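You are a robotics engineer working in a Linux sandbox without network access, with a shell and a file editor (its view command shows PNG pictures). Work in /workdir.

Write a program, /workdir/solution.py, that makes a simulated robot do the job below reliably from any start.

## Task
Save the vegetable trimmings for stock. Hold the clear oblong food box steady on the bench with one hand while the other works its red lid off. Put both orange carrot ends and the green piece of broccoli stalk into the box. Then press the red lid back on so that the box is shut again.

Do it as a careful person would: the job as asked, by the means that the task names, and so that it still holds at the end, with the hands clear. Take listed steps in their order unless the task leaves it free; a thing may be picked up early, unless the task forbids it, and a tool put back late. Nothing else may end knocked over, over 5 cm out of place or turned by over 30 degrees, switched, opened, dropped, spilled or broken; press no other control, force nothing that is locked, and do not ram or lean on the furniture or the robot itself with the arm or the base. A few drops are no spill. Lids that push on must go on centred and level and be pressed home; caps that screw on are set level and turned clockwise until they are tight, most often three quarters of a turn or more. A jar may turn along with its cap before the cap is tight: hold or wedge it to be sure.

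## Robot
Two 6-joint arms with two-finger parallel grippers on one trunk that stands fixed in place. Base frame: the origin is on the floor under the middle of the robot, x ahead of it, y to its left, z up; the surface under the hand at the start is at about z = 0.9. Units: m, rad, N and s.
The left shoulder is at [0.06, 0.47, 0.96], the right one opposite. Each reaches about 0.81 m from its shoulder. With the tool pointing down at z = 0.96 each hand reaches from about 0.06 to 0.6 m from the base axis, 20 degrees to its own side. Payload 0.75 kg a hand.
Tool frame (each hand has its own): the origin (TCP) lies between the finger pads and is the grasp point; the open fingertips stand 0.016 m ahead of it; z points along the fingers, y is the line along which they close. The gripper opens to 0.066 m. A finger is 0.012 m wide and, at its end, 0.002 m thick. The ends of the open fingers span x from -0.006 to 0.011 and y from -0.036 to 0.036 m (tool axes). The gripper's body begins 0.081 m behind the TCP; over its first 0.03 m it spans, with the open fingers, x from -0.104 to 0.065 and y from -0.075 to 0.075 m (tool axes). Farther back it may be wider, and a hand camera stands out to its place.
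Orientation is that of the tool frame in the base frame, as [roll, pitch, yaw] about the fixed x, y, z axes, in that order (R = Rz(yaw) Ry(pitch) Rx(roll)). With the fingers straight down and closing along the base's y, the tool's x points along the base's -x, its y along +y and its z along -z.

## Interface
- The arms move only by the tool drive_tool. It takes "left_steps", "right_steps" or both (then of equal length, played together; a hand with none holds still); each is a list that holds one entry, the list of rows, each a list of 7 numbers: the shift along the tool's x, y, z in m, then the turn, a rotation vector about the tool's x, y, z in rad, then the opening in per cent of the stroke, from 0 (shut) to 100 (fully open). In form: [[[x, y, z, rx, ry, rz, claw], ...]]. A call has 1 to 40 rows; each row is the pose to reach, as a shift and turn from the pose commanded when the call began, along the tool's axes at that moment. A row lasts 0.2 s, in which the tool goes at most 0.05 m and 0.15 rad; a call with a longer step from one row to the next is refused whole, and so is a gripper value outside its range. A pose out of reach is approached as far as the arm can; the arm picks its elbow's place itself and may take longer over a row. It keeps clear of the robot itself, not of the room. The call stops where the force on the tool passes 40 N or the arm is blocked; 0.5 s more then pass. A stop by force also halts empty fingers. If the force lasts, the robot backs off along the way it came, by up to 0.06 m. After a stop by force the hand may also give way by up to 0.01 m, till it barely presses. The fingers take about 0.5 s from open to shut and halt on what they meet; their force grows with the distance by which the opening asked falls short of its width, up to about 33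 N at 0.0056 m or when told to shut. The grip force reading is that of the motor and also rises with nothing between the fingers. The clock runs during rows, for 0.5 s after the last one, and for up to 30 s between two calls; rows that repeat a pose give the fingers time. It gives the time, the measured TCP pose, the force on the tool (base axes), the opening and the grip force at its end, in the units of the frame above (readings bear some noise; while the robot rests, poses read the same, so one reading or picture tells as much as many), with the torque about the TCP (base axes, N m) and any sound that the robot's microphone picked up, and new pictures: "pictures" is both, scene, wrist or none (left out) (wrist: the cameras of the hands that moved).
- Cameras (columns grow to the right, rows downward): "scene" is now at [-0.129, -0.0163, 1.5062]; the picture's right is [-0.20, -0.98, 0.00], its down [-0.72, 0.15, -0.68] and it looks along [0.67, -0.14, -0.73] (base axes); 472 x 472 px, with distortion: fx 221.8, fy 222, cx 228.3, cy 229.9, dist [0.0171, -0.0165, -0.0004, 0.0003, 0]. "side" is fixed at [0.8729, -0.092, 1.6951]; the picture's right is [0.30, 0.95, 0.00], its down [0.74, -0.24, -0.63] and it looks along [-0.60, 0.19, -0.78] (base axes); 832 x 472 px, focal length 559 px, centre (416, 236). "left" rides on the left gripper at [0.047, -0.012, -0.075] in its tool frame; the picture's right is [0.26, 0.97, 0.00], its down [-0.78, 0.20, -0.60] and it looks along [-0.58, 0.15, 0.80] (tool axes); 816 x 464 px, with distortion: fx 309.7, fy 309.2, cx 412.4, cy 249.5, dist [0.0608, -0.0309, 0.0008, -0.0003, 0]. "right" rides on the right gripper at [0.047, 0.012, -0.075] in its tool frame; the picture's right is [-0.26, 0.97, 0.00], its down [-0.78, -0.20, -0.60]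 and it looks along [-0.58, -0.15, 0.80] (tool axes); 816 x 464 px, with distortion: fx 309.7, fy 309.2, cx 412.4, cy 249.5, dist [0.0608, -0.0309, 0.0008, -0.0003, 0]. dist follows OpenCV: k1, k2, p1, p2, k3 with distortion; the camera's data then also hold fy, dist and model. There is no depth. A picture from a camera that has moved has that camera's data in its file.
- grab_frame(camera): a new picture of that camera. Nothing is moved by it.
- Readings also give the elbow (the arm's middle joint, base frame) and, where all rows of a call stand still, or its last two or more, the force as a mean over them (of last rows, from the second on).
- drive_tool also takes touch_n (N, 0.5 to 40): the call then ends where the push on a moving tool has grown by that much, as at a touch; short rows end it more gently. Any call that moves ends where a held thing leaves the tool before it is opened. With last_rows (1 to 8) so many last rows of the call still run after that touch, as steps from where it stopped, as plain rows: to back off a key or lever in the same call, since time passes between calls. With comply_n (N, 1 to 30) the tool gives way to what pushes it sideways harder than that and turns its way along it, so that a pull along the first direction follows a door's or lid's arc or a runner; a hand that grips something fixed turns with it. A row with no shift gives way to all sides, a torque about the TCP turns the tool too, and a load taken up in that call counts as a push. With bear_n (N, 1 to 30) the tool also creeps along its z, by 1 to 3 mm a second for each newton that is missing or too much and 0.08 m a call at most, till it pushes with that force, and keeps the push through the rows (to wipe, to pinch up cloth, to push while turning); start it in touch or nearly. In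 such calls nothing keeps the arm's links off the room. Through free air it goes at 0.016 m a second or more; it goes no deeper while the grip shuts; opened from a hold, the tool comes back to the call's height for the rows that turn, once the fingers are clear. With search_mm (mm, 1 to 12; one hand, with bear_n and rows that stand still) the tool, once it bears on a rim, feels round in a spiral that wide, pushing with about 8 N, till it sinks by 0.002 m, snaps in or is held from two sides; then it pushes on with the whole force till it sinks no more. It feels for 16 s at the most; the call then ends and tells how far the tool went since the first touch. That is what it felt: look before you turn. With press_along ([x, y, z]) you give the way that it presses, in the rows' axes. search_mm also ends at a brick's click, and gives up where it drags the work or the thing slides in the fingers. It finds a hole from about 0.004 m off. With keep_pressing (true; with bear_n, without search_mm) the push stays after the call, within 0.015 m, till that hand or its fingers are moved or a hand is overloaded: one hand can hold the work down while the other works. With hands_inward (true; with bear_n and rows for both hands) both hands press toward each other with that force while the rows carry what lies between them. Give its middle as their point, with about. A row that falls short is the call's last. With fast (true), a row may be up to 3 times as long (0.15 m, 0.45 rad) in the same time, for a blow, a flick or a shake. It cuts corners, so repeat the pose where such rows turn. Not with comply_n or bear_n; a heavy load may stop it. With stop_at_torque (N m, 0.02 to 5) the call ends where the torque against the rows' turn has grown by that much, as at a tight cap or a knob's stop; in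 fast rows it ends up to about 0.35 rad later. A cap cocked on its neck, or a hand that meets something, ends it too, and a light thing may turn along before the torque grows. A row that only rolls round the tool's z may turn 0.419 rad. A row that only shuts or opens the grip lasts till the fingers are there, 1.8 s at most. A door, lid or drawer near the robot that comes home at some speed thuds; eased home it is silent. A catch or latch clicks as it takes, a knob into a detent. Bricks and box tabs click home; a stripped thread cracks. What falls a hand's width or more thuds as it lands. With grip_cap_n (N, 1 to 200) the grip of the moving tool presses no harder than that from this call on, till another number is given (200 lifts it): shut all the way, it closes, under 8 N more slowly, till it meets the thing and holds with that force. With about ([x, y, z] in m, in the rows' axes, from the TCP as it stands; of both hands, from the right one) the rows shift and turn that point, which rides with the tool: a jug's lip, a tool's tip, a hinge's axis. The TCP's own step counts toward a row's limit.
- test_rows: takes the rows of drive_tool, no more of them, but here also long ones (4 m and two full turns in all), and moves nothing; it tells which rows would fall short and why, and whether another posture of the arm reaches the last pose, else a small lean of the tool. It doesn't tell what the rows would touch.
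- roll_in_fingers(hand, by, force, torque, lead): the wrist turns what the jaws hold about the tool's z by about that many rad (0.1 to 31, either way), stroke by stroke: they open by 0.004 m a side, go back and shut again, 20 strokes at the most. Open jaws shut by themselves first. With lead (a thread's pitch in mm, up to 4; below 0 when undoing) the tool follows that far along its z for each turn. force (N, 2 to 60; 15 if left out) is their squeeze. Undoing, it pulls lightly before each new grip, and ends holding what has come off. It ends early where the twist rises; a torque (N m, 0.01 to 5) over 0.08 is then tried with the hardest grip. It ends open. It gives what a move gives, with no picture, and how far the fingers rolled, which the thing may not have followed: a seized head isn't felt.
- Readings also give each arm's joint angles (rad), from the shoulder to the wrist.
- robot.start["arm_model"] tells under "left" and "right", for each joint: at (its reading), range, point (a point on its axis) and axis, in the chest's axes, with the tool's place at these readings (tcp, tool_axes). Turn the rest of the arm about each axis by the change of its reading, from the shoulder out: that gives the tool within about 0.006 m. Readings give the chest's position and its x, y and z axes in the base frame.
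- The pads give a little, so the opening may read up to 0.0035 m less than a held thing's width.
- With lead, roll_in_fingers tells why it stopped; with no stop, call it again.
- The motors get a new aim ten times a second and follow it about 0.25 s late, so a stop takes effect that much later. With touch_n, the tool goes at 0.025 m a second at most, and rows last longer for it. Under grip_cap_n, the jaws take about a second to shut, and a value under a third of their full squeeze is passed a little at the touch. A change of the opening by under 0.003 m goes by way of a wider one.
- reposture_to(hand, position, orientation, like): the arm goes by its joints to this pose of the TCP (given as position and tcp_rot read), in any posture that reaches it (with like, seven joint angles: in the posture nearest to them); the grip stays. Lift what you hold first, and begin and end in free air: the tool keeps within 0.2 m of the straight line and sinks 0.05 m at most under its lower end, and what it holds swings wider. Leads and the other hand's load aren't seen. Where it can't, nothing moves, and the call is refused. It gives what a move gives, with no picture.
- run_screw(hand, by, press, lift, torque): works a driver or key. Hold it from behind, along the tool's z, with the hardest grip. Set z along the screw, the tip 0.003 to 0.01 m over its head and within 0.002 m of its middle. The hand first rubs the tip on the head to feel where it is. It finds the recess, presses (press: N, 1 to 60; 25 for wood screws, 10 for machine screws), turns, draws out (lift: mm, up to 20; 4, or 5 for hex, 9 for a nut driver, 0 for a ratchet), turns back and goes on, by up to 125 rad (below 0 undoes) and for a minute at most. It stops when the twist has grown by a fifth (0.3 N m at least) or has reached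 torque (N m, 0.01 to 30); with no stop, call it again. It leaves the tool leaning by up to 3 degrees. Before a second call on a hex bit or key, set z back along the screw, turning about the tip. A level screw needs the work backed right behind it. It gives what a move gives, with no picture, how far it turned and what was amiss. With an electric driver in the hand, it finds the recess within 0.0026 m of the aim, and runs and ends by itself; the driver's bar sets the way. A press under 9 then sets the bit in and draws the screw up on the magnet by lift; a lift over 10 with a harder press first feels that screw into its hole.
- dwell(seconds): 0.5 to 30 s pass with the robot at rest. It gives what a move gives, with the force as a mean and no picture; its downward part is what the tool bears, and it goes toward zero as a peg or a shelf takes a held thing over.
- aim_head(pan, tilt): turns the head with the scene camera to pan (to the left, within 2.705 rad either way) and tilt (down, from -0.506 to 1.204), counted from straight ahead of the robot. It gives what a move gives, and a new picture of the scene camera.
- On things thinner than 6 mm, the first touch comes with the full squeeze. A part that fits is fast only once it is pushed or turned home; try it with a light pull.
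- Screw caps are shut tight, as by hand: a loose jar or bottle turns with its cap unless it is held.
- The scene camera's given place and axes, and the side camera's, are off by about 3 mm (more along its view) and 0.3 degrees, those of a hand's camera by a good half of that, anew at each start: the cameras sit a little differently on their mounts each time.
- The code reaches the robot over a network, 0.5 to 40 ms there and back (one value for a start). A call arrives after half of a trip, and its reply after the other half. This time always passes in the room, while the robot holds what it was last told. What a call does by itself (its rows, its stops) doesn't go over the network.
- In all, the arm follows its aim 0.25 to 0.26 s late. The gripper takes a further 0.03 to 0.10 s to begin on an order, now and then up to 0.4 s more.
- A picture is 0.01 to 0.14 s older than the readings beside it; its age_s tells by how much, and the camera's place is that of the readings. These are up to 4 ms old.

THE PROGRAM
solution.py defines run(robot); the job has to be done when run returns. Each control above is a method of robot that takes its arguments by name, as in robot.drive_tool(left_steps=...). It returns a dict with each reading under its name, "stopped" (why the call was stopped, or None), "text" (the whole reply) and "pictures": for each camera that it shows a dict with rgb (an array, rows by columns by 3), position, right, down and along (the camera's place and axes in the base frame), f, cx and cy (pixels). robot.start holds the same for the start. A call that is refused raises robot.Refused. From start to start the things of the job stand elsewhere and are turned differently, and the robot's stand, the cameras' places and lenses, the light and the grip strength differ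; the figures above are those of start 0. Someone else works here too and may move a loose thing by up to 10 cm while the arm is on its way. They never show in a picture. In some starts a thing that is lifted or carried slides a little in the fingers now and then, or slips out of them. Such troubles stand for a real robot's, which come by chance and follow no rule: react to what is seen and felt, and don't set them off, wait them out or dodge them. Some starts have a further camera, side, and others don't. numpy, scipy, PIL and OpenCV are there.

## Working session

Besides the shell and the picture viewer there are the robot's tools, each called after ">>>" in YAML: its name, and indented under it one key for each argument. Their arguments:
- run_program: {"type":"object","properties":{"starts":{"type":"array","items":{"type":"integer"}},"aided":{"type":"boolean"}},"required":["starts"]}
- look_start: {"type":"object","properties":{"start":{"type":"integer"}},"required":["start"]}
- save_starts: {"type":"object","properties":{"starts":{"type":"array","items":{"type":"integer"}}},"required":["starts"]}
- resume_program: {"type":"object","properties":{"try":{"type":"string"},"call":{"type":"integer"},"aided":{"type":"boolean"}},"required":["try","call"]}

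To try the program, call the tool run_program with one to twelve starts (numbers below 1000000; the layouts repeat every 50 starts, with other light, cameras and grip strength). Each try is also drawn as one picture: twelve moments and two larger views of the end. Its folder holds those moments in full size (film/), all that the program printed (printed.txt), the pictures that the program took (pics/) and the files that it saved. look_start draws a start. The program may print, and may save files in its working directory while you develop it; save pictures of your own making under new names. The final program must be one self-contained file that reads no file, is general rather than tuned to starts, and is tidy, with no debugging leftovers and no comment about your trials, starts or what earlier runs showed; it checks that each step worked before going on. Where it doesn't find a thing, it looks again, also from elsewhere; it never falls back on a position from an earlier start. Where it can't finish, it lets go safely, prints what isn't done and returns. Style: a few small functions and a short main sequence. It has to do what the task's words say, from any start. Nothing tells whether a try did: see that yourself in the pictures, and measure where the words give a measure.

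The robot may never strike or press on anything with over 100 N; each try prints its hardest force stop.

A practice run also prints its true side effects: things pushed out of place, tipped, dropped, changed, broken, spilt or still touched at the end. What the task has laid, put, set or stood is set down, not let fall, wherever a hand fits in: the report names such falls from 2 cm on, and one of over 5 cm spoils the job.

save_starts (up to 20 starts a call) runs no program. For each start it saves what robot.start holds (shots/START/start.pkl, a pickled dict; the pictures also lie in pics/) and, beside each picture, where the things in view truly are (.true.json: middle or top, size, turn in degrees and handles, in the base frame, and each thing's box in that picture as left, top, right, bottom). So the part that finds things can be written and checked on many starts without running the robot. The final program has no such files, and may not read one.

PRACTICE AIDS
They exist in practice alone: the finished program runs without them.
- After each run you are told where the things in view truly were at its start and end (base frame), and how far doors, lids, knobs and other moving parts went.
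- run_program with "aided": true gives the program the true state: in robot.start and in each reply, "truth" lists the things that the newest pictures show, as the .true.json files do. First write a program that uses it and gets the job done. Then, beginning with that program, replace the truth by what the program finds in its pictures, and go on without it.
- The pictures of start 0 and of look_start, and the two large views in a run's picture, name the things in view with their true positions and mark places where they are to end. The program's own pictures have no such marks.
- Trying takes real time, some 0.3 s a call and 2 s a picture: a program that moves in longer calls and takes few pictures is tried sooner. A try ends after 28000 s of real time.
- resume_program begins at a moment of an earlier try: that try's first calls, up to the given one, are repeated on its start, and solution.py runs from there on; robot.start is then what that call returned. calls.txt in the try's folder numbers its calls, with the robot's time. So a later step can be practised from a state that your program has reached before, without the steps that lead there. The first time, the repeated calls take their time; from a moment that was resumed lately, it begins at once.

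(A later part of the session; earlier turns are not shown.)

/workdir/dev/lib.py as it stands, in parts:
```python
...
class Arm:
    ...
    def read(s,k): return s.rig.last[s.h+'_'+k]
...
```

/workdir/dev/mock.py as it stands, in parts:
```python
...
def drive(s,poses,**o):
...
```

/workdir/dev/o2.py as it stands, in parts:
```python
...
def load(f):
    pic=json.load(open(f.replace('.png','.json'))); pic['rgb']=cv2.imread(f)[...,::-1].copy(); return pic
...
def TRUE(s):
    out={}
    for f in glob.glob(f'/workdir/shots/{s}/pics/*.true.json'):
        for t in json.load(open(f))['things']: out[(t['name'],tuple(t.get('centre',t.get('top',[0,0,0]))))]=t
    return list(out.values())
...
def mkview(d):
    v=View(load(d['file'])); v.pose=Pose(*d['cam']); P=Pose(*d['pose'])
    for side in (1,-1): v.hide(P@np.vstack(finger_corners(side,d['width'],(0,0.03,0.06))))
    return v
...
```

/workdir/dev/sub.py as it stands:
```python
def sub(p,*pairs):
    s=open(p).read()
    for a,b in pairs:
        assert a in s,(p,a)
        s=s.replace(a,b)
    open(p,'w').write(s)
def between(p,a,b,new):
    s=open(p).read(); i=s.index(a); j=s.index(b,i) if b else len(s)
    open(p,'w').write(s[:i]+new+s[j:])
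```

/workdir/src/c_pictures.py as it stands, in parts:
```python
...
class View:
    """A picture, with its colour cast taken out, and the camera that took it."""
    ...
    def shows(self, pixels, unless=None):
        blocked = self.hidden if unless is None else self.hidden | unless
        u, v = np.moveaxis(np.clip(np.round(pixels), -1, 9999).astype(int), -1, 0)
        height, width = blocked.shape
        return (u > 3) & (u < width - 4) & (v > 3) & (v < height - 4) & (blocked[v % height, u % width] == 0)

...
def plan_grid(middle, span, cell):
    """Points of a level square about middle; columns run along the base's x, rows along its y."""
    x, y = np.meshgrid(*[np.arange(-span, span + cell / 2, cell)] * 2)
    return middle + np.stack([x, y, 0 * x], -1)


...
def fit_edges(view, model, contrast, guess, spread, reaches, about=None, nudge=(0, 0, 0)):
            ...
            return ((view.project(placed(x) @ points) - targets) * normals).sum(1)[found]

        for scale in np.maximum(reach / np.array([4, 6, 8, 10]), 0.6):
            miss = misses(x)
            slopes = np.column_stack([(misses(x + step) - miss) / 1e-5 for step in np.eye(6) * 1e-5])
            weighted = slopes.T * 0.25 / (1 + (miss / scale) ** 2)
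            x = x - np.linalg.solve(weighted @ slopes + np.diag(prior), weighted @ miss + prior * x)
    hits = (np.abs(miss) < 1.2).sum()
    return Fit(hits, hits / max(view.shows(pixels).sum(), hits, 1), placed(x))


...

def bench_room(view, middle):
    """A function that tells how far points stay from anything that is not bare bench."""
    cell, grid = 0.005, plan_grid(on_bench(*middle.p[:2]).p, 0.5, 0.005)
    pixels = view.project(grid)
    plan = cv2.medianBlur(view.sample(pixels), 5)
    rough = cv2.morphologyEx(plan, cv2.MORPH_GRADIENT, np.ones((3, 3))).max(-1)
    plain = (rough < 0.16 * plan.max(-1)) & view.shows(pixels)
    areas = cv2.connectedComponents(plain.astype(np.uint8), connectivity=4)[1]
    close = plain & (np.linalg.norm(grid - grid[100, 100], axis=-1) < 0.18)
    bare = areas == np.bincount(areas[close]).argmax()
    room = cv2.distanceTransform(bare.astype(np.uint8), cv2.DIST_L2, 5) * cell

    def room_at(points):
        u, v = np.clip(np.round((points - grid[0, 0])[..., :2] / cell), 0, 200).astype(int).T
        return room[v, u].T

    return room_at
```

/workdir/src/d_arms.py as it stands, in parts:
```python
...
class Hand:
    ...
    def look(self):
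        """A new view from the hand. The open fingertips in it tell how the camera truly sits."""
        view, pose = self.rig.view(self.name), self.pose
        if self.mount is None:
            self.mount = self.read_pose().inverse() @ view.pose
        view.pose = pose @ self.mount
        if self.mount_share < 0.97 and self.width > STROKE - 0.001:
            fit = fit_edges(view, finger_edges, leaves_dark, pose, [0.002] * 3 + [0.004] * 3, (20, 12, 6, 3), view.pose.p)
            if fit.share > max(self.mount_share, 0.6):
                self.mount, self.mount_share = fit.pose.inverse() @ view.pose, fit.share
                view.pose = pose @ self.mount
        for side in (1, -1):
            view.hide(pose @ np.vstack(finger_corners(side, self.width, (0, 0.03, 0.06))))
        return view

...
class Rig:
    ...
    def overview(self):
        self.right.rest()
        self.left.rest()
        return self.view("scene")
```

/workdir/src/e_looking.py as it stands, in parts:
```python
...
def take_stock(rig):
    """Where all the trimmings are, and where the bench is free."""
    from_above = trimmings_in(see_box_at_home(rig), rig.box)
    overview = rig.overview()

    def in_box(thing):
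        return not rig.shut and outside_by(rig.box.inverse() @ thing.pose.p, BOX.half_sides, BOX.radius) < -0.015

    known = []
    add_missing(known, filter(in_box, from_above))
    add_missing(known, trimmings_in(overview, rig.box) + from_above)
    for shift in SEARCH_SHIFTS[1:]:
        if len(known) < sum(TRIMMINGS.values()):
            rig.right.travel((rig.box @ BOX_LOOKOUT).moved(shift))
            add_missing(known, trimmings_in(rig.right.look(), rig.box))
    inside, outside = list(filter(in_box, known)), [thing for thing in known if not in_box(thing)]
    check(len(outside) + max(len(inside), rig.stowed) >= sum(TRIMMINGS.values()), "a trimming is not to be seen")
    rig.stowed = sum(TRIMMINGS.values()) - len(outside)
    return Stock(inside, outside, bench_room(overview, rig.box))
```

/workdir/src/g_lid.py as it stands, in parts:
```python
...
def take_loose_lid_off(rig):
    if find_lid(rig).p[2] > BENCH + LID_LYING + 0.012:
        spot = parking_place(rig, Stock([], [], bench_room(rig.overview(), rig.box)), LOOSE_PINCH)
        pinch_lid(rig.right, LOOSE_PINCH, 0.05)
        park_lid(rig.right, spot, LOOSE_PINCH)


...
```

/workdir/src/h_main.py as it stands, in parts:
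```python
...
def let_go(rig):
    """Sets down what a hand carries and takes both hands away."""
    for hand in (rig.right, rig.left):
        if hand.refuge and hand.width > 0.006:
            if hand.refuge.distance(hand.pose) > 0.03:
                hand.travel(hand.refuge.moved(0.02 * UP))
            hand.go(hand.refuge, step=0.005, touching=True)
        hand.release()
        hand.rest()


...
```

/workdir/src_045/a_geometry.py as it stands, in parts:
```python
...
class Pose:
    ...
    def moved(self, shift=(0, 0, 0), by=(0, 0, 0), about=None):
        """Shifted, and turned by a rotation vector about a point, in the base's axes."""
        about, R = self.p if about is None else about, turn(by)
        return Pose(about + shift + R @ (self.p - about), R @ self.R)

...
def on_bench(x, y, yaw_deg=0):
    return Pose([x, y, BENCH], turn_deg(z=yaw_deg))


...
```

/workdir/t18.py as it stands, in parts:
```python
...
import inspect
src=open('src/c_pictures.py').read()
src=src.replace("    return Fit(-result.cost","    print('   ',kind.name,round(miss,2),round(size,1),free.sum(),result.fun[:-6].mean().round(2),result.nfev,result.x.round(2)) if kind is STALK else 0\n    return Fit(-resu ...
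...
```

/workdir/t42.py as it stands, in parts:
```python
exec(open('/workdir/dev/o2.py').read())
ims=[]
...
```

View /workdir/v/a.png

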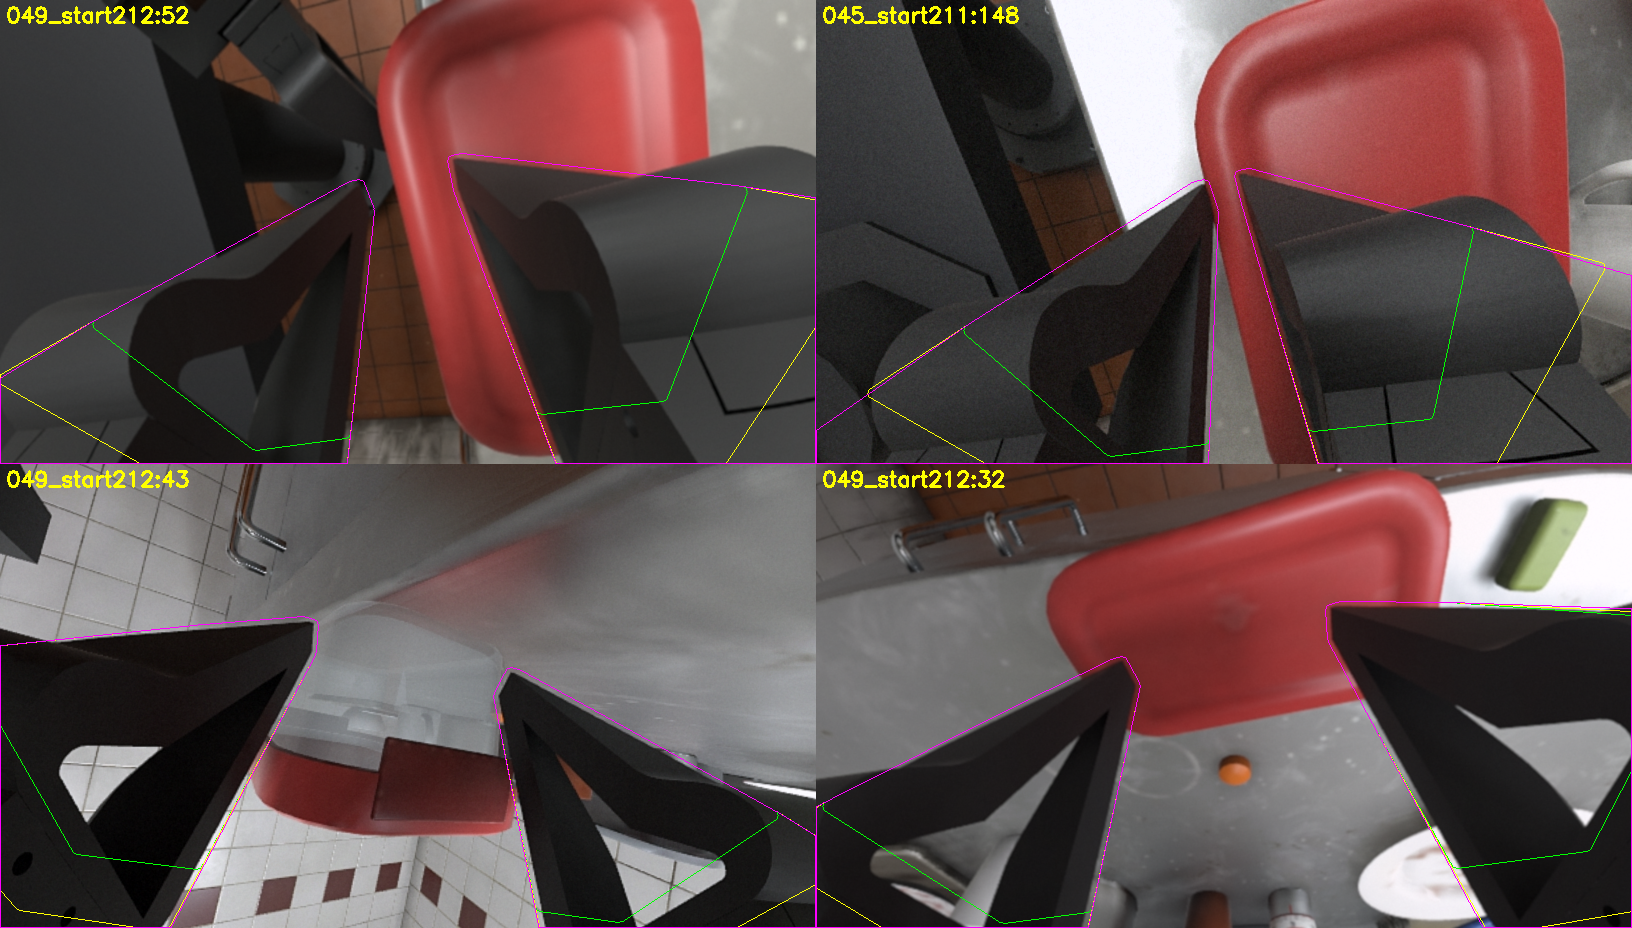

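```bash
cd /workdir; python3 - <<'E'
import sys; sys.path.insert(0,'dev')
from sub import sub
sub('src/d_arms.py',('(0, 0.03, 0.06)','(0, 0.03, 0.06, 0.08)'))
sub('dev/o2.py',('(0,0.03,0.06)','(0,0.03,0.06,0.08)'))
E
ls shots | head -60 | tr '\n' ' '; cat > t43.py <<'E'
exec(open('/workdir/dev/o2.py').read())
for s in sorted(os.listdir('shots'),key=int):
    v=View(load(f'shots/{s}/pics/000_scene.png')); T=[t for t in TRUE(s) if t['name']=='food box'][0]
    box=on_bench(*T['centre'][:2]); room=bench_room(v,box); out=[]
    for dy in (-0.3,-0.2,0.15,0.25):
        xs=np.arange(-0.3,0.1,0.005); R=room(box.p+np.column_stack([xs,0*xs+dy,0*xs])); out.append(xs[R>0][0] if (R>0).any() else np.nan)
    print(s,box.p[:2],np.array(out), box.p[0]+np.nanmin(out))
E
python3 t43.py
```

```text
0 1 10 11 12 13 14 15 16 17 18 19 2 20 21 22 23 24 25 26 27 28 29 3 30 31 32 33 34 4 5 6 7 8 9 0 [ 0.36  -0.142] [-0.075 -0.075 -0.075 -0.075] 0.2850000000000002
1 [ 0.31 -0.2 ] [-0.07 -0.07 -0.07 -0.07] 0.2400000000000002
2 [ 0.31  -0.251] [-0.075 -0.075 -0.075 -0.075] 0.2350000000000002
3 [ 0.31  -0.129] [-0.065 -0.065 -0.07  -0.07 ] 0.2400000000000002
4 [ 0.36  -0.124] [-0.07 -0.07 -0.07 -0.07] 0.2900000000000002
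5 [ 0.31  -0.183] [-0.075 -0.07  -0.07  -0.07 ] 0.2350000000000002
6 [ 0.36  -0.187] [-0.07  -0.065 -0.065 -0.065] 0.2900000000000002
7 [ 0.36  -0.174] [-0.07 -0.07 -0.07 -0.07] 0.2900000000000002
8 [ 0.36 -0.15] [-0.07 -0.07 -0.07 -0.07] 0.2900000000000002
9 [ 0.31  -0.191] [-0.065 -0.065 -0.07  -0.07 ] 0.2400000000000002
10 [ 0.324 -0.15 ] [-0.08 -0.08 -0.08 -0.08] 0.24400000000000022
11 [ 0.36  -0.215] [-0.07 -0.07 -0.07 -0.07] 0.2900000000000002
12 [ 0.46  -0.143] [-0.07 -0.07 -0.07 -0.07] 0.39000000000000024
13 [ 0.31  -0.256] [-0.075 -0.075 -0.07  -0.07 ] 0.2350000000000002
14 [ 0.31  -0.084] [-0.065 -0.065 -0.07  -0.07 ] 0.2400000000000002
15 [ 0.41  -0.176] [-0.075 -0.07  -0.07  -0.075] 0.3350000000000002
16 [ 0.31 -0.09] [-0.07 -0.07 -0.07 -0.07] 0.2400000000000002
17 [ 0.31  -0.195] [-0.075 -0.075 -0.075 -0.07 ] 0.2350000000000002
18 [ 0.31  -0.182] [-0.07 -0.07 -0.07 -0.07] 0.2400000000000002
19 [ 0.31  -0.196] [-0.07  -0.065 -0.065 -0.065] 0.2400000000000002
20 [ 0.31  -0.117] [-0.065 -0.065 -0.065 -0.065] 0.24500000000000022
21 [ 0.31  -0.129] [-0.075 -0.075 -0.075 -0.075] 0.2350000000000002
22 [ 0.31  -0.181] [-0.07 -0.07 -0.07 -0.07] 0.2400000000000002
23 [ 0.31  -0.257] [-0.075 -0.07  -0.075 -0.07 ] 0.2350000000000002
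24 [ 0.31  -0.198] [-0.075 -0.075 -0.08  -0.08 ] 0.2300000000000002
25 [ 0.31  -0.138] [-0.075 -0.075 -0.075 -0.075] 0.2350000000000002
26 [ 0.31  -0.169] [-0.075 -0.075 -0.075 -0.075] 0.2350000000000002
27 [ 0.31 -0.2 ] [-0.075 -0.07  -0.075 -0.075] 0.2350000000000002
28 [ 0.31  -0.197] [-0.07 -0.07 -0.03 -0.07] 0.2400000000000002
29 [ 0.36  -0.139] [-0.065 -0.065 -0.07  -0.07 ] 0.2900000000000002
30 [ 0.31  -0.186] [-0.065 -0.065 -0.065 -0.065] 0.24500000000000022
31 [ 0.36  -0.154] [-0.065 -0.065 -0.065 -0.065] 0.2950000000000002
32 [ 0.31  -0.175] [-0.065 -0.065 -0.065 -0.065] 0.24500000000000022
33 [ 0.36  -0.137] [-0.065 -0.065 -0.07  -0.07 ] 0.2900000000000002
34 [ 0.36  -0.195] [-0.075 -0.07  -0.075 -0.075] 0.2850000000000002
```

```bash
cd /workdir; python3 - <<'E'
import sys; sys.path.insert(0,'dev')
from sub import sub
sub('src/c_pictures.py',('''def bench_room(view, middle):
    """A function that tells how far points stay from anything that is not bare bench."""
    cell, grid = 0.005, plan_grid(on_bench(*middle.p[:2]).p, 0.5, 0.005)
''','''def bench_room(view, box):
    """A function that tells how far points stay from anything that is not bare bench, beside or behind the box."""
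    cell, grid = 0.005, plan_grid(box.p, 0.5, 0.005)
'''),('''view.shows(pixels)
    areas =''','''view.shows(pixels) & (grid[..., 0] > box.p[0] - 0.075)
    areas ='''),('grid - grid[100, 100]','grid - box.p'))
sub('src/e_looking.py',('bench_room(overview, rig.box)','bench_room(overview, rig.home)'))
sub('src/g_lid.py',('bench_room(rig.overview(), rig.box)','bench_room(rig.overview(), rig.home)'))
E
python3 t43.py | head -8; grep -n "bench_room" dev/*.py | head; OMP_NUM_THREADS=1 timeout 550 python3 dev/mock.py 2>&1 | tail -42
```

```text
0 [ 0.36  -0.142] [-0.075 -0.075 -0.075 -0.075] 0.2850000000000002
1 [ 0.31 -0.2 ] [-0.07 -0.07 -0.07 -0.07] 0.2400000000000002
2 [ 0.31  -0.251] [-0.075 -0.075 -0.075 -0.075] 0.2350000000000002
3 [ 0.31  -0.129] [-0.065 -0.065 -0.07  -0.07 ] 0.2400000000000002
4 [ 0.36  -0.124] [-0.07 -0.07 -0.07 -0.07] 0.2900000000000002
5 [ 0.31  -0.183] [-0.075 -0.07  -0.07  -0.07 ] 0.2350000000000002
6 [ 0.36  -0.187] [-0.07  -0.065 -0.065 -0.065] 0.2900000000000002
7 [ 0.36  -0.174] [-0.07 -0.07 -0.07 -0.07] 0.2900000000000002
dev/mock.py:22:bench_room=lambda v,m: fixed_room
0 OK picks=rc0 rc24 rb24 in c-36 c36 b0 rows=841   3s
1 OK picks=rc0 rc30 rb0 in c-36 c36 b0 rows=835   2s
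2 OK picks=rb0 rc0 rc0 rb0 in c-36 c36 b0 rows=943   4s
3 OK picks=rc18 rc18 lc6 rc30 lb0 rb24 in c-36 c36 b0 rows=1171   7s
4 OK picks=rc24 rc36 lb12 rb30 in c-36 c36 b0 rows=964   6s
5 OK picks=rc12 rc0 rc12 rb36 in c-36 c36 b0 rows=1013   5s
6 OK picks=rb18 rc0 rc36 rb18 in c-36 c36 b0 rows=903   4s
7 OK picks=rc30 rc24 rc36 lb12 rb30 in c-36 c36 b0 rows=1089   5s
8 OK picks=rc6 rc36 rb24 in c-36 c36 b0 rows=846   3s
9 OK picks=rc24 rc6 rc6 rc18 rb30 in c36 c-36 b0 rows=1112   6s
10 OK picks=rc18 rc24 rb6 in c-36 c36 b0 rows=868   3s
11 OK picks=rc0 rc30 rb12 in c-36 c36 b0 rows=812   3s
12 OK picks=rb18 rc18 rb18 lc12 rc30 in c-36 c0 b36 rows=1112   20s
13 OK picks=rb0 rc0 rc12 rb0 in c-36 c36 b0 rows=900   4s
14 OK picks=rc18 lc0 rc30 lb0 rb30 in c-36 c36 b0 rows=1085   9s
15 OK picks=rc12 lc24 rc24 lb0 rb24 in c-36 c36 b0 rows=1030   5s
16 OK picks=rc36 rc24 rb36 in c36 c-36 b0 rows=959   3s
17 OK picks=rb6 rc0 rc30 rb6 in c-36 c36 b0 rows=927   3s
18 OK picks=rb18 rc0 rc0 rb18 in c-36 c36 b0 rows=1017   3s
19 OK picks=rc0 rc24 rb18 in c-36 c36 b0 rows=842   2s
20 OK picks=rc18 rc0 rc18 lb0 rb30 in c-36 c36 b0 rows=1046   10s
21 OK picks=rc0 rc36 lb0 rb30 in c-36 c36 b0 rows=967   4s
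22 OK picks=rc12 rc6 rc12 rb12 in c-36 c36 b0 rows=967   4s
23 OK picks=rc0 rc0 rc0 rb0 in c36 c-36 b0 rows=897   4s
24 OK picks=rc0 rc24 rb0 in c-36 c36 b0 rows=846   2s
25 OK picks=rc30 rc0 rc24 rb30 in c-36 c36 b0 rows=951   5s
26 OK picks=rc12 rc24 rb6 in c-36 c36 b0 rows=842   3s
27 OK picks=rc0 rc0 rb0 in c-36 c36 b0 rows=863   2s
28 OK picks=rc12 rc12 rc12 rb0 in c-36 c36 b0 rows=989   5s
29 OK picks=rc0 lc12 rc24 lb0 rb30 in c-36 c36 b0 rows=1054   6s
30 OK picks=rc6 rc24 rb18 in c-36 c36 b0 rows=876   3s
31 OK picks=rc24 rb36 lc30 rc24 in c-36 c0 b36 rows=955   4s
32 OK picks=rc0 rc6 rb12 in c36 c-36 b0 rows=864   3s
33 OK picks=rc18 rc12 rc12 lb12 rb30 in c36 c-36 b0 rows=1114   11s
34 OK picks=rc0 rc18 rb30 in c-36 c36 b0 rows=815   3s
```

```bash
cd /workdir; sed -n 147,222p runs/049_start204/log.txt | cut -c1-200; grep -n "TROUBLE" -B28 -A22 runs/049_start214/log.txt | cut -c1-180
```

```text
  > put_in_box , in[car [344.  -88.3 900.1] y0.0 t0.0] out[car [ 575.9 -113.2  900.1] y0.0 t0.0, bro [500.7  98.1 900. ] y-13.0 t0.0], car [ 575.9 -113.2  900.1] y0.0 t0.0, [1.6 1.6 4.5] y45.0 t24.0
    > pick right, car [ 575.9 -113.2  900.1] y0.0 t0.0, [1.6 1.6 4.5] y45.0 t24.0
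      [112] go right [ 555. -135. 1005.] off [-3.   7.2 -8.9] [-1.1  0.7  0.6] q [0.92 0.11 1.22 2.94] w 0.0498
         [114] TRUE foo [ 360 -123  930] y-90 t0 | car [ 574 -110  908] y153 t0 | bro [499 100 909] y-18 t0 | car [342 -87 912] y-135 t0
      [114] look right
      = see_trimming car [ 573.1 -116.3  901.5] y0.0 t0.0 
      [115] go right [ 566. -123.  933.] off [-0.2  0.6 -5.9] [0.1 0.1 0.1] q [1.05 0.14 1.01 2.91] w 0.0498
      [116] look right
      = see_trimming car [ 572.5 -117.2  903.9] y0.0 t0.0 
      [117] go right [ 574. -116.  908.] off [ 0.2 -0.5  0.1] [-0.4  0.3  0.1] q [1.   0.13 1.01 2.92] w 0.0498
      [118] jaws right 0 {'force': 12, 'rows': 7} -> 0.0305 10.6
         [119] ** stopped in row 8 (right hand): the held thing left the tool; the commanded pose is now the measured one []
      !! TROUBLE a move was stopped in row 8 (right hand): the held thing left the tool; the commanded pose is now the measured one
> let_go 
  [120] go right [ 577. -114.  910.] off [ 2.1 -1.  11. ] [ 0.4 -1.7 -0.1] q [1.01 0.12 0.98 2.92] w 0.0
  [121] jaws right 0.009 {} -> 0.0078 0.2
  [122] go right [ 563. -131.  966.] off [-2.   1.7  5.3] [ 0.7 -0.7 -0.1] q [1.08 0.12 1.02 2.93] w 0.008
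  [125] jaws left 0.0749 {} -> 0.0659 0.0
> fill_box 
  > take_stock 
       [127] TRUE foo [ 360 -123  930] y-90 t0 | car [ 582 -101  908] y148 t0 | bro [499 100 909] y-18 t0 | car [342 -87 912] y-135 t0 | lid [  62 -249  851] y-84 t0
    [127] look right
    = fit_box [ 357.4 -125.8  899.4] y-90.7 t0.3 
    = trimmings_in car [344.7 -88.6 900.1] y0.0 t0.0, car [ 589.8 -107.2  900.1] y0.0 t0.0 
    = trimmings_in car [345.8 -89.5 899.9] y0.0 t0.0, car [ 583.8 -105.3  900.1] y0.0 t0.0, bro [500.8  98.2 900. ] y-13.1 t0.0 
  = take_stock in[car [344.7 -88.6 900.1] y0.0 t0.0] out[car [ 583.8 -105.3  900.1] y0.0 t0.0, bro [500.8  98.2 900. ] y-13.1 t0.0] 
  > put_in_box , in[car [344.7 -88.6 900.1] y0.0 t0.0] out[car [ 583.8 -105.3  900.1] y0.0 t0.0, bro [500.8  98.2 900. ] y-13.1 t0.0], car [ 583.8 -105.3  900.1] y0.0 t0.0, [2.4 1.4 4.7] y-150.0 t30.0
    > pick right, car [ 583.8 -105.3  900.1] y0.0 t0.0, [2.4 1.4 4.7] y-150.0 t30.0
      [130] go right [ 552. -124. 1005.] off [ -3.    4.7 -10.6] [-1.   0.5  0. ] q [ 1.06 -0.05  1.03  0.17] w 0.05
         [132] TRUE foo [ 360 -123  930] y-90 t0 | car [ 582 -101  908] y148 t0 | bro [499 100 909] y-18 t0 | car [342 -87 912] y-135 t0
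      [132] look right
      = see_trimming car [ 582.9 -107.5  902.6] y0.0 t0.0 
      [133] go right [ 572. -114.  933.] off [-0.9  1.  -5.1] [0.1 0.6 0.1] q [ 1.1  -0.03  0.88  0.15] w 0.05
      [134] look right
      = see_trimming car [ 581.6 -107.9  903.6] y0.0 t0.0 
      [135] go right [ 584. -107.  908.] off [ 1.1 -1.1 -0.3] [-0.   0.2 -0.1] q [ 1.04 -0.03  0.86  0.15] w 0.05
      [136] jaws right 0 {'force': 12, 'rows': 7} -> 0.0307 10.5
         [137] ** stopped in row 8 (right hand): the held thing left the tool; the commanded pose is now the measured one []
      !! TROUBLE a move was stopped in row 8 (right hand): the held thing left the tool; the commanded pose is now the measured one
> let_go 
  [138] jaws right 0.0115 {} -> 0.0112 0.0
  [139] go right [ 561. -124. 1037.] off [ 0.1 -1.  -0.2] [ 0.3 -0.2 -0.6] q [ 1.08 -0.05  0.95  0.18] w 0.0112
  [141] jaws left 0.0749 {} -> 0.0659 0.1
> fill_box 
  > take_stock 
       [143] TRUE foo [ 360 -123  930] y-90 t0 | car [ 584 -103  908] y147 t0 | bro [499 100 909] y-18 t0 | car [342 -87 912] y-135 t0 | lid [  62 -249  851] y-84 t0
    [143] look right
    = fit_box [ 357.4 -126.1  899.1] y-90.8 t0.3 
    = trimmings_in car [344.4 -88.8 900.1] y0.0 t0.0, car [ 591.6 -109.1  900.1] y0.0 t0.0 
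    = trimmings_in car [345.6 -89.5 899.9] y0.0 t0.0, car [ 586.7 -106.8  900.1] y0.0 t0.0, bro [500.7  98.1 900. ] y-13.1 t0.0 
  = take_stock in[car [344.4 -88.8 900.1] y0.0 t0.0] out[car [ 586.7 -106.8  900.1] y0.0 t0.0, bro [500.7  98.1 900. ] y-13.1 t0.0] 
  > put_in_box , in[car [344.4 -88.8 900.1] y0.0 t0.0] out[car [ 586.7 -106.8  900.1] y0.0 t0.0, bro [500.7  98.1 900. ] y-13.1 t0.0], car [ 586.7 -106.8  900.1] y0.0 t0.0, [2.4 1.4 4.7] y-150.0 t30.0
    > pick right, car [ 586.7 -106.8  900.1] y0.0 t0.0, [2.4 1.4 4.7] y-150.0 t30.0
      [146] go right [ 554. -125. 1005.] off [ -0.5   2.  -12.7] [-1.1  0.7  0.1] q [ 1.05 -0.04  1.04  0.15] w 0.05
         [148] TRUE foo [ 360 -123  930] y-90 t0 | car [ 584 -103  908] y147 t0 | bro [499 100 909] y-18 t0 | car [342 -87 912] y-135 t0
      [148] look right
      = see_trimming car [ 586.6 -108.3  900.6] y0.0 t0.0 
      [149] go right [ 576. -114.  931.] off [-1.3  0.1 -6.5] [-0.3  0.4  0.2] q [ 1.09 -0.03  0.87  0.14] w 0.05
      [150] look right
      = see_trimming car [ 583.8 -109.6  903.4] y0.0 t0.0 
      [151] go right [ 586. -108.  908.] off [ 1.8 -0.6 -0.1] [-0.2 -0.2 -0.3] q [ 1.04 -0.04  0.86  0.15] w 0.05
      [152] jaws right 0 {'force': 12, 'rows': 7} -> 0.0307 10.7
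       [155] TRUE foo [ 360 -123  930] y-90 t0 | car [ 337 -121 1017] y115 t28 | bro [499 100 909] y-18 t0 | car [342 -87 912] y-135 t0 | lid [  62 -249  851] y-84 t0
    [155] look right
    = fit_box [ 356.9 -126.2  898.9] y-90.4 t0.1 
    = plan_drop [ 356.6 -162.2  918.2] y179.6 t12.0 
    [158] go right [ 357. -162.  918.] off [-1.3  2.  -1.1] [ 0.2 -0.1  0.2] q [ 1.43 -0.11  1.43  0.93] w 0.0302
    [159] jaws right 0.0372 {} -> 0.0372 0.0
    [160] go right [ 357. -162.  979.] off [-0.3 -0.3 -1.3] [-0.1  0.1  0. ] q [ 1.29 -0.11  1.62  0.9 ] w 0.0372
  > take_stock 
       [163] TRUE foo [ 360 -123  930] y-90 t0 | car [ 350 -157  912] y115 t0 | bro [499 100 909] y-18 t0 | car [342 -87 912] y-135 t0 | lid [  62 -249  851] y-84 t0
    [163] look right
    = fit_box [ 357.8 -126.4  899.2] y-90.6 t0.4 
    = trimmings_in car [ 350.2 -162.1  900.2] y0.0 t0.0, car [344.4 -88.5 900.2] y0.0 t0.0 
    = trimmings_in car [ 354.5 -161.3  900. ] y-0.0 t0.0, car [345.7 -89.5 899.9] y0.0 t0.0, bro [501.6  98.2 900. ] y-12.7 t0.0 
  = take_stock in[car [ 350.2 -162.1  900.2] y0.0 t0.0, car [344.4 -88.5 900.2] y0.0 t0.0] out[bro [501.6  98.2 900. ] y-12.7 t0.0] 
247-      = fit_lid [ 354.5 -329.   926.1] y-83.1 t0.2 
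248-      [204] go right [ 306. -296.  920.] off [0.7 1.4 1.1] [ 0.3 -0.3 -0. ] q [2.42 0.63 0.76 1.33] w 0.03
249-      [205] jaws right 0 {'force': 5, 'rows': 8} -> 0.0119 3.0
250-      [206] jaws right 0 {} -> 0.0108 27.7
251-       [208] TRUE foo [307 -75 930] y-91 t0 | car [301 -37 912] y154 t0 | bro [300 -84 913] y89 t0 | car [ 299 -128  912] y-131 t0 | lid [ 357 -329 1009] y-84 t15
252-    [208] look right
253-    = fit_lid [ 352.4 -331.2 1016.8] y-83.8 t14.6 
254-    = grip_on_lid [-39.9 -43.3  -2.1] y-179.5 t24.1 
255-       [210] TRUE foo [307 -75 930] y-91 t0 | car [301 -37 912] y154 t0 | bro [300 -84 913] y89 t0 | car [ 299 -128  912] y-131 t0 | lid [ 295  -63 1002] y-92 t9
256-    = trimmings_in  
257-       [211] TRUE foo [307 -75 930] y-91 t0 | car [301 -37 912] y154 t0 | bro [300 -84 913] y89 t0 | car [ 299 -128  912] y-131 t0 | lid [ 295  -62 1002] y-92 t9
258-    [211] look right
259-    = fit_lid [ 292.   -62.7 1012.4] y-91.1 t7.4 
260-    = grip_on_lid [-40.  -43.3  -1.9] y-179.5 t24.2 
261-    [212] go right [252. -24. 995.] off [ 1.1  1.  -1.4] [-0.3  0.   0.1] q [1.45 0.19 1.19 2.62] w 0.0108
262-    [213] go right [252. -24. 983.] off [ 0.3 -0.4 -2.1] [-0.1  0.1 -0.3] q [1.5  0.19 1.15 2.63] w 0.0108
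263-    [214] go right [251. -37. 983.] off [-0.5  0.3 -4.4] [-0.3  0.2 -0. ] q [1.55 0.2  1.13 2.6 ] w 0.0108
264-    [215] go right [251. -41. 978.] off [-0.5  0.1 -3. ] [-0.5  0.1  0. ] q [1.7  0.29 0.96 2.52] w 0.0108
265-    [216] go right [246. -40. 970.] off [-1.5 -1.  -5.8] [-0.5  0.4 -0.2] q [ 1.85 -0.15  0.74  2.83] w 0.0108
266-    [217] go right [263. -41. 970.] off [-1.2 -0.3 -6. ] [-0.3  0.5 -0.5] q [ 1.83 -0.12  0.74  2.78] w 0.0108
267-    [218] go right [268. -41. 970.] off [-0.9  1.3 -3.4] [0.1 0.1 0.2] q [1.71 0.24 0.89 2.5 ] w 0.0108
268-    [219] jaws right 0.0198 {} -> 0.0197 0.1
269-    [220] go right [ 264.  -60. 1010.] off [ 0.3 -1.  -4.8] [-0.4  0.5 -0.4] q [1.68 0.23 1.03 2.52] w 0.0197
270-  > press_lid 
271-       [222] TRUE foo [333 -83 930] y-94 t0 | car [329 -44 912] y152 t0 | bro [325 -91 913] y86 t0 | car [ 323 -136  912] y-134 t0 | lid [316 -83 967] y-93 t13
272-    [222] look right
273-    = fit_lid [310.3 -84.3 976.9] y-92.8 t11.2 
274-    = is_home  
275:    !! TROUBLE the lid has not gone over the rim
276-> let_go 
277-  [223] jaws right 0.009 {} -> 0.0081 0.0
278-  [225] jaws left 0.0749 {} -> 0.0659 0.0
279-> shut_box 
280-  > take_loose_lid_off 
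281-    = spot_lid [ 257.1  -61.4 1019.8] y-122.8 t60.2 
282-    [228] look right
283-    = fit_lid [311.  -83.3 976.3] y-92.9 t9.6 
284-    = parking_place [ 326.7 -314.2  927. ] y-91.2 t0.0 
285-    > pinch_lid right, [-39.  -44.5  -6. ] y-173.1 t28.9, 0.05
286-      [232] look right
287-      = fit_lid [311.6 -82.9 977.9] y-92.4 t10.3 
288-      [233] go right [254. -59. 998.] off [ 1.7 -2.1 -2.8] [-0.4  0.4 -0.1] q [ 1.93 -0.29  0.7   2.92] w 0.03
289-      [234] look right
290-      = fit_lid [311.3 -83.  977.7] y-92.6 t11.0 
291-      [235] go right [263. -49. 980.] off [-0.8  0.4  0. ] [-0.1 -0.  -0. ] q [ 1.93 -0.34  0.64  2.97] w 0.03
292-      [236] look right
293-      = fit_lid [311.2 -82.8 977.4] y-92.6 t11.7 
294-      [237] go right [271. -41. 964.] off [ 1.9 -0.4 -0.5] [ 0.2 -0.2 -0.2] q [ 1.88 -0.34  0.67  2.95] w 0.03
295-      [238] jaws right 0 {'force': 5, 'rows': 8} -> 0.0124 3.8
296-      [239] jaws right 0 {} -> 0.0116 26.3
297-    > park_lid right, [ 326.7 -314.2  927. ] y-91.2 t0.0, [-39.  -44.5  -6. ] y-173.1 t28.9
```

```bash
cd /workdir; cat t35.py; python3 t35.py 'runs/04[159]*' | cut -c1-220
```

```text
import re,sys,glob,numpy as np
for run in sorted(sum((glob.glob(a) for a in sys.argv[1:]),[])):
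    L=open(run+'/log.txt').read().split('\n')
    for i in [i for i,l in enumerate(L) if '> lay_lid_on' in l]:
        j=next((k for k in range(i+1,len(L)) if '> let_go' in L[k]),len(L)); S=L[i:j]
        g=[k for k,l in enumerate(S) if '= grip_on_lid' in l]
        if len(g)<2: print(run,'early'); continue
        e=next((k for k,l in enumerate(S) if '> slide_lid_home' in l or '> press_lid' in l),len(S)); p=next((k for k,l in enumerate(S) if '> press_lid' in l),len(S))
        offs=[np.array(re.search(r'off \[([^]]*)\]',l).group(1).split(),float) for l in S[g[1]:e] if 'go right' in l][:7]
        fit=[np.array(re.search(r'\[([^]]*)\]',l).group(1).split(),float) for l in S[:g[1]] if '= fit_lid' in l][-1]
        T=[l for l in L[:i+g[1]] if 'TRUE' in l][-1]; tl=np.array(re.search(r'lid \[([^]]*)\]',T).group(1).split(),float); tb=np.array(re.search(r'foo \[([^]]*)\]',T).group(1).split(),float); ty=int(re.search(r'foo \[[^]]*\] y(-?\d+)',T).group(1))
        fb=[l for l in S if '= fit_box' in l][-1]; b=np.array(re.search(r'\[([^]]*)\]',fb).group(1).split(),float); by=float(re.search(r' y(-?[\d.]+)',fb).group(1))
        rel=(tl-tb)[:2]-(fit-b)[:2]
        after=[l for l in L[:i+p] if 'TRUE' in l][-1]
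        snap=[k for k,l in enumerate(S) if 'snap' in l]
        print(run[5:].ljust(12),'true-seen xy',rel.round(1),'z %.1f'%(tl[2]+8.4-fit[2]),'boxz %.1f'%(b[2]-900),'yaw %.1f'%(by-ty),'zoff',np.array(offs)[:,2],'nudge' if sum('go right' in l for l in S[e:p])>1 else '', 'REL' if snap and snap[0]<e else '', re.sub(r'.*(lid \[.*)',r'\1',after), 'TROUBLE' if any('TROUBLE' in l for l in S) else '')
041_start50  true-seen xy [-2.   1.4] z -2.1 boxz -0.9 yaw 0.0 zoff [-0.7  0.3  1.5  1.9  2.4  0.2  1.1]   lid [ 369 -146  961] y-90 t0 
041_start52  true-seen xy [-2.6 -0.1] z -1.5 boxz -0.5 yaw 0.1 zoff [ 2.1 -0.1 -0.4  1.   0.2 -0.6  0.7]   lid [ 325 -263  961] y-92 t0 
041_start54  true-seen xy [-1.7  2.4] z -1.5 boxz -0.7 yaw -0.8 zoff [ 2.5 -1.8  0.7  1.3  2.5 -1.1  0.4]  REL lid [ 362 -132  961] y-89 t0 
041_start60  true-seen xy [-2.2 -0.3] z -0.9 boxz -0.7 yaw 0.3 zoff [ 1.4 -0.8  0.4  0.8  1.6 -0.8  0.7]  REL lid [ 329 -161  961] y-87 t0 
041_start67  true-seen xy [-1.6  1.6] z -1.5 boxz 0.4 yaw 0.7 zoff [ 1.  -0.4 -0.4  0.3  1.4 -2.   1.2]   lid [ 315 -203  961] y-87 t0 
041_start68  true-seen xy [-2.   0.1] z -1.9 boxz -0.1 yaw -0.2 zoff [ 1.4 -1.1  0.1  1.1  1.9 -0.2 -0.1]   lid [ 317 -192  961] y-87 t0 
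041_start69  true-seen xy [-0.8  0.9] z -1.1 boxz 0.3 yaw 0.3 zoff [ 0.1 -0.7 -0.2  0.5  1.1 -0.6  0.6]   lid [ 353 -273  961] y-90 t0 
041_start72  true-seen xy [-1.4  0.2] z -2.2 boxz -0.5 yaw 1.0 zoff [-0.9  0.4  0.1  0.8  1.1  0.   1.1]   lid [ 374 -138  961] y-88 t0 
041_start73  true-seen xy [-1.6 -0.1] z -1.4 boxz 0.2 yaw 0.1 zoff [ 0.6  0.6 -1.2 -0.9]   lid [ 307 -251 1003] y-90 t4 TROUBLE
041_start73  true-seen xy [-2.5  1. ] z -0.8 boxz -0.5 yaw 0.1 zoff [ 0.4 -0.6 -1.1 -0.7  0.4 -0.4  0.3]   lid [ 330 -274  961] y-90 t0 
041_start74  true-seen xy [-2.1  0.7] z -2.2 boxz 0.1 yaw -0.3 zoff [ 0.6 -0.6 -0.2  0.7  0.8 -1.   1. ]   lid [ 313 -208  961] y-90 t0 
041_start76  true-seen xy [-2.3  0.5] z -1.4 boxz -0.8 yaw 0.8 zoff [-0.3  1.8  0.8  1.4  0.8  0.4  1.2]   lid [ 315 -181  961] y-88 t0 
041_start77  true-seen xy [-1.9  0.5] z -1.3 boxz -1.3 yaw -0.5 zoff [-1.3 -1.9 -0.9 -0.2  0.3 -1.5  0.3]   lid [ 314 -211  961] y-89 t0 
045_start201 true-seen xy [-2.8  0.5] z -0.9 boxz 0.1 yaw -0.4 zoff [-0.3  1.1  1.4  1.7  1.9 -0.3  0.2]   lid [ 300 -195 1004] y-89 t8 
045_start203 true-seen xy [-0.9  0.7] z -1.7 boxz 0.4 yaw -0.3 zoff [-1.6  2.3  1.4  2.7  2.   1.   1. ]   lid [ 300 -121 1004] y-90 t8 
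045_start207 true-seen xy [-0.7  3.1] z -1.7 boxz -1.3 yaw 0.5 zoff [ 3.2 -0.7 -0.6 -0.1  1.  -0.9  0.1]   lid [ 354 -166 1002] y-91 t6 
045_start208 true-seen xy [-1.5  0.8] z -1.5 boxz -1.2 yaw 1.1 zoff [ 0.9 -0.1  0.6  1.4  2.2  0.2  0.9]   lid [ 351 -145 1005] y-88 t7 
045_start209 true-seen xy [-1.5 -0.2] z -1.2 boxz -0.5 yaw -0.4 zoff [-0.3  0.9  0.6  1.3  2.6  0.8  0.3]   lid [ 301 -187 1004] y-89 t8 
045_start211 true-seen xy [-2.1  0.2] z -0.9 boxz -0.8 yaw 0.7 zoff [0.8 0.3 0.6 2.6 2.5 0.7 1.6]   lid [ 352 -215 1004] y-90 t8 
045_start213 true-seen xy [-1.8  0.7] z -0.3 boxz -0.6 yaw 0.8 zoff [ 1.9  1.1  1.5  2.1  1.6 -0.1  0.2]   lid [ 307 -249 1000] y-91 t8 
045_start221 true-seen xy [-1.6  1. ] z -0.7 boxz 0.1 yaw 0.7 zoff [-0.2  3.4  0.9  2.   1.9  2.1  2. ]   lid [ 298 -125 1007] y-88 t8 
045_start228 true-seen xy [-0.5 -0.2] z -0.7 boxz -0.6 yaw -0.2 zoff [ 1.1  0.5  0.8  1.3  1.1 -0.8 -0.8]   lid [ 302 -190 1003] y-89 t8 
045_start232 true-seen xy [-1.9  0.2] z -1.0 boxz -0.3 yaw 0.1 zoff [-0.5  0.8  0.5  1.2  1.9 -0.7 -0.1]   lid [ 297 -171 1007] y-89 t7 
045_start234 true-seen xy [-2.  0.] z -1.1 boxz -0.4 yaw 0.1 zoff [-1.8  0.8  2.5  3.8  2.8  0.9  1.6]   lid [ 353 -192 1006] y-91 t8 
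runs/049_start204 early
runs/049_start204 early
runs/049_start204 early
runs/049_start204 early
049_start214 true-seen xy [-3.1  1.4] z -2.0 boxz -1.0 yaw -0.2 zoff [-1.4 -2.1 -4.4 -3.  -5.8 -6.  -3.4]   lid [ 295  -62 1002] y-92 t9 TROUBLE
049_start214 true-seen xy [-2.7  0.9] z -2.2 boxz -0.5 yaw -0.3 zoff [ 0.9  1.3  1.   1.2  2.3 -0.7 -0.5]   lid [325 -71 999] y-96 t9 
049_start222 true-seen xy [0.3 0.2] z -1.4 boxz -1.1 yaw -0.8 zoff [ 0.7  0.  -0.9  0.9  0.5  0.7  1.3]   lid [ 303 -170 1008] y-92 t8 
049_start226 true-seen xy [-2.1  2.2] z -1.5 boxz 0.1 yaw 0.0 zoff [-0.5  0.2  0.   0.2  1.7 -0.4  0.2]   lid [ 301 -154 1007] y-90 t8 
```

```bash
cd /workdir; python3 - <<'E'
import sys; sys.path.insert(0,'dev')
from sub import sub
sub('src/h_main.py',('''    for hand in (rig.right, rig.left):
        if hand.refuge and hand.width > 0.006:
''','''    for hand in (rig.right, rig.left):
        hand.drive([hand.command] * 5)      # fingers that have lost their load get time to shut
        if hand.refuge and hand.width > 0.006:
'''))
E
cat > dev/e30.py <<'E'

# ---- experiment: the box is taken to be astray, shut and open
_open, _fill = open_box, fill_box
def open_box(rig):
    if not hasattr(rig, 'true_home'):
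        rig.true_home = rig.home
        rig.home = rig.home.moved([0.035, -0.03, 0] if rig.home.p[0] < 0.34 else [-0.028, -0.032, 0], by=[0, 0, 0.1])
    return _open(rig)
def fill_box(rig):
    rig.home = rig.true_home
    return _fill(rig)
E
awk 'length>120{print FILENAME": "FNR": "length}' src/*.py; ./build.sh dev/trace.py dev/e30.py
```

```text
src/d_arms.py: 78: 122
src/d_arms.py: 125: 127
src/d_arms.py: 178: 122
src/e_looking.py: 5: 123
src/e_looking.py: 110: 124
src/g_lid.py: 24: 122
src/g_lid.py: 37: 128
src/g_lid.py: 139: 123
```

>>> run_program:
  starts: [204,212,215,214]
  aided: true

```text
start 204: the program ran to its end; ended at 370 s after 221 calls; force stops 0; side effects: none; picture: runs/050_start204/film.png
truly, at the start (base frame, m): food box middle [0.36, -0.124, 0.93], turned -90.0 degrees; carrot end middle [0.574, -0.11, 0.908], turned 153.0 degrees; broccoli stalk middle [0.499, 0.1, 0.909], turned -18.0 degrees; carrot end middle [0.421, 0.086, 0.908], turned -92.0 degrees; lid middle [0.36, -0.124, 0.959], turned -90.0 degrees; dirty plate middle [0.675, 0.096, 0.912], turned -90.0 degrees; sponge middle [0.585, 0.316, 0.916]
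truly, at the end (base frame, m): food box middle [0.367, -0.13, 0.93], turned -92.0 degrees; carrot end middle [0.37, -0.094, 0.912], turned -79.0 degrees; broccoli stalk middle [0.356, -0.129, 0.913], turned -3.0 degrees; carrot end middle [0.351, -0.165, 0.912], turned -146.0 degrees; coffee mug middle [0.58, -0.414, 0.947], turned 110.0 degrees; lid middle [0.367, -0.13, 0.959], turned -92.0 degrees; worn scouring pad middle [0.6, 0.5, 0.905]; sponge middle [0.585, 0.316, 0.916]
truly, parts that move: dial turns from 0 (shut) to 355 (open) degrees: 0 at the start, 0 to 0 on the way, 0 at the end; top drawer slides from 0 (shut) to 420 (open) mm: 0 at the start, 0 to 0 on the way, 0 at the end; left cupboard door turns from 0 (shut) to 95 (open) degrees: 0 at the start, 0 to 0 on the way, 0 at the end; middle drawer slides from 0 (shut) to 420 (open) mm: 0 at the start, 0 to 0 on the way, 0 at the end
The trimmings are in the box and the box is shut.

start 212: the program ran to its end; ended at 544 s after 274 calls; force stops 0; side effects: none; picture: runs/050_start212/film.png
truly, at the start (base frame, m): food box middle [0.46, -0.143, 0.93], turned -90.0 degrees; carrot end middle [0.575, -0.183, 0.908], turned 50.0 degrees; broccoli stalk middle [0.414, 0.006, 0.909], turned 170.0 degrees; carrot end middle [0.497, 0.097, 0.908], turned -72.0 degrees; lid middle [0.46, -0.143, 0.959], turned -90.0 degrees
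truly, at the end (base frame, m): food box middle [0.464, -0.148, 0.93], turned -90.0 degrees; carrot end middle [0.454, -0.109, 0.912], turned 39.0 degrees; broccoli stalk middle [0.473, -0.185, 0.913], turned 4.0 degrees; carrot end middle [0.455, -0.15, 0.912], turned -102.0 degrees; lid middle [0.464, -0.148, 0.959], turned -90.0 degrees
truly, parts that move: dial turns from 0 (shut) to 355 (open) degrees: 0 at the start, 0 to 0 on the way, 0 at the end; top drawer slides from 0 (shut) to 420 (open) mm: 0 at the start, 0 to 0 on the way, 0 at the end; left cupboard door turns from 0 (shut) to 95 (open) degrees: 0 at the start, 0 to 0 on the way, 0 at the end; middle drawer slides from 0 (shut) to 420 (open) mm: 0 at the start, 0 to 0 on the way, 0 at the end
fill_box: the carrot end is not where it was
The trimmings are in the box and the box is shut.

start 215: the program ran to its end; ended at 240 s after 143 calls; force stops 1, the hardest at 40 N; side effects: food box tipped; food box was pushed out of place; picture: runs/050_start215/film.png
truly, at the start (base frame, m): food box middle [0.41, -0.176, 0.93], turned -90.0 degrees; carrot end middle [0.499, -0.104, 0.908], turned -153.0 degrees; broccoli stalk middle [0.419, 0.11, 0.909], turned 136.0 degrees; carrot end middle [0.497, 0.066, 0.908], turned -43.0 degrees; lid middle [0.41, -0.176, 0.959], turned -90.0 degrees; worn scouring pad middle [0.65, 0.45, 0.905]
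truly, at the end (base frame, m): food box middle [0.48, -0.227, 0.941], turned -54.0 degrees; carrot end middle [0.499, -0.104, 0.908], turned -153.0 degrees; broccoli stalk middle [0.419, 0.11, 0.909], turned 136.0 degrees; carrot end middle [0.497, 0.066, 0.908], turned -43.0 degrees; lid middle [0.433, -0.438, 0.918], turned -85.0 degrees; coffee mug middle [0.63, -0.466, 0.947], turned 110.0 degrees; worn scouring pad middle [0.65, 0.45, 0.905]
truly, parts that move: dial turns from 0 (shut) to 355 (open) degrees: 0 at the start, 0 to 0 on the way, 0 at the end; top drawer slides from 0 (shut) to 420 (open) mm: 0 at the start, 0 to 0 on the way, 0 at the end; left cupboard door turns from 0 (shut) to 95 (open) degrees: 0 at the start, 0 to 0 on the way, 0 at the end
fill_box: a move was stopped in row 8 (right hand): the force on the tool passed its limit at 40 N (the readings are from after the stop); the commanded pose is now the measured one
fill_box: the right hand cannot reach its place
fill_box: the right hand cannot reach its place
fill_box: the right hand cannot reach its place
fill_box: the right hand cannot reach its place
fill_box: the right hand cannot reach its place
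fill_box: the right hand cannot reach its place
fill_box: the right hand cannot reach its place
Not done: put the trimmings in, press the lid on

start 214: the program ran to its end; ended at 446 s after 256 calls; force stops 0; side effects: none; picture: runs/050_start214/film.png
truly, at the start (base frame, m): food box middle [0.31, -0.084, 0.93], turned -90.0 degrees; carrot end middle [0.463, -0.039, 0.908], turned -162.0 degrees; broccoli stalk middle [0.292, 0.15, 0.909], turned 117.0 degrees; carrot end middle [0.352, 0.171, 0.908], turned -67.0 degrees; lid middle [0.31, -0.084, 0.959], turned -90.0 degrees; dirty plate middle [0.625, 0.136, 0.912], turned -90.0 degrees; sponge middle [0.535, 0.356, 0.916]; coffee mug middle [0.53, -0.374, 0.947], turned 110.0 degrees
truly, at the end (base frame, m): food box middle [0.316, -0.086, 0.93], turned -90.0 degrees; carrot end middle [0.308, -0.043, 0.912], turned -177.0 degrees; broccoli stalk middle [0.309, -0.091, 0.913], turned 90.0 degrees; carrot end middle [0.308, -0.137, 0.912], turned -129.0 degrees; coffee mug middle [0.53, -0.374, 0.947], turned 110.0 degrees; sponge middle [0.535, 0.356, 0.916]; worn scouring pad middle [0.55, 0.55, 0.905]; lid middle [0.316, -0.086, 0.959], turned -90.0 degrees; saucepan lid middle [0.682, -0.394, 1.015], turned 115.0 degrees; sauce plate middle [0.615, -0.619, 0.914], turned -90.0 degrees; top drawer middle [0.393, 0.362, 0.741], slid to 0.0 (shut 0.0, open 0.42)
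truly, parts that move: top drawer slides from 0 (shut) to 420 (open) mm: 0 at the start, 0 to 0 on the way, 0 at the end; dial turns from 0 (shut) to 355 (open) degrees: 0 at the start, 0 to 0 on the way, 0 at the end; left cupboard door turns from 0 (shut) to 95 (open) degrees: 0 at the start, 0 to 0 on the way, 0 at the end; middle drawer slides from 0 (shut) to 420 (open) mm: 0 at the start, 0 to 0 on the way, 0 at the end
fill_box: a move was stopped in row 8 (right hand): the held thing left the tool; the commanded pose is now the measured one
The trimmings are in the box and the box is shut.
```

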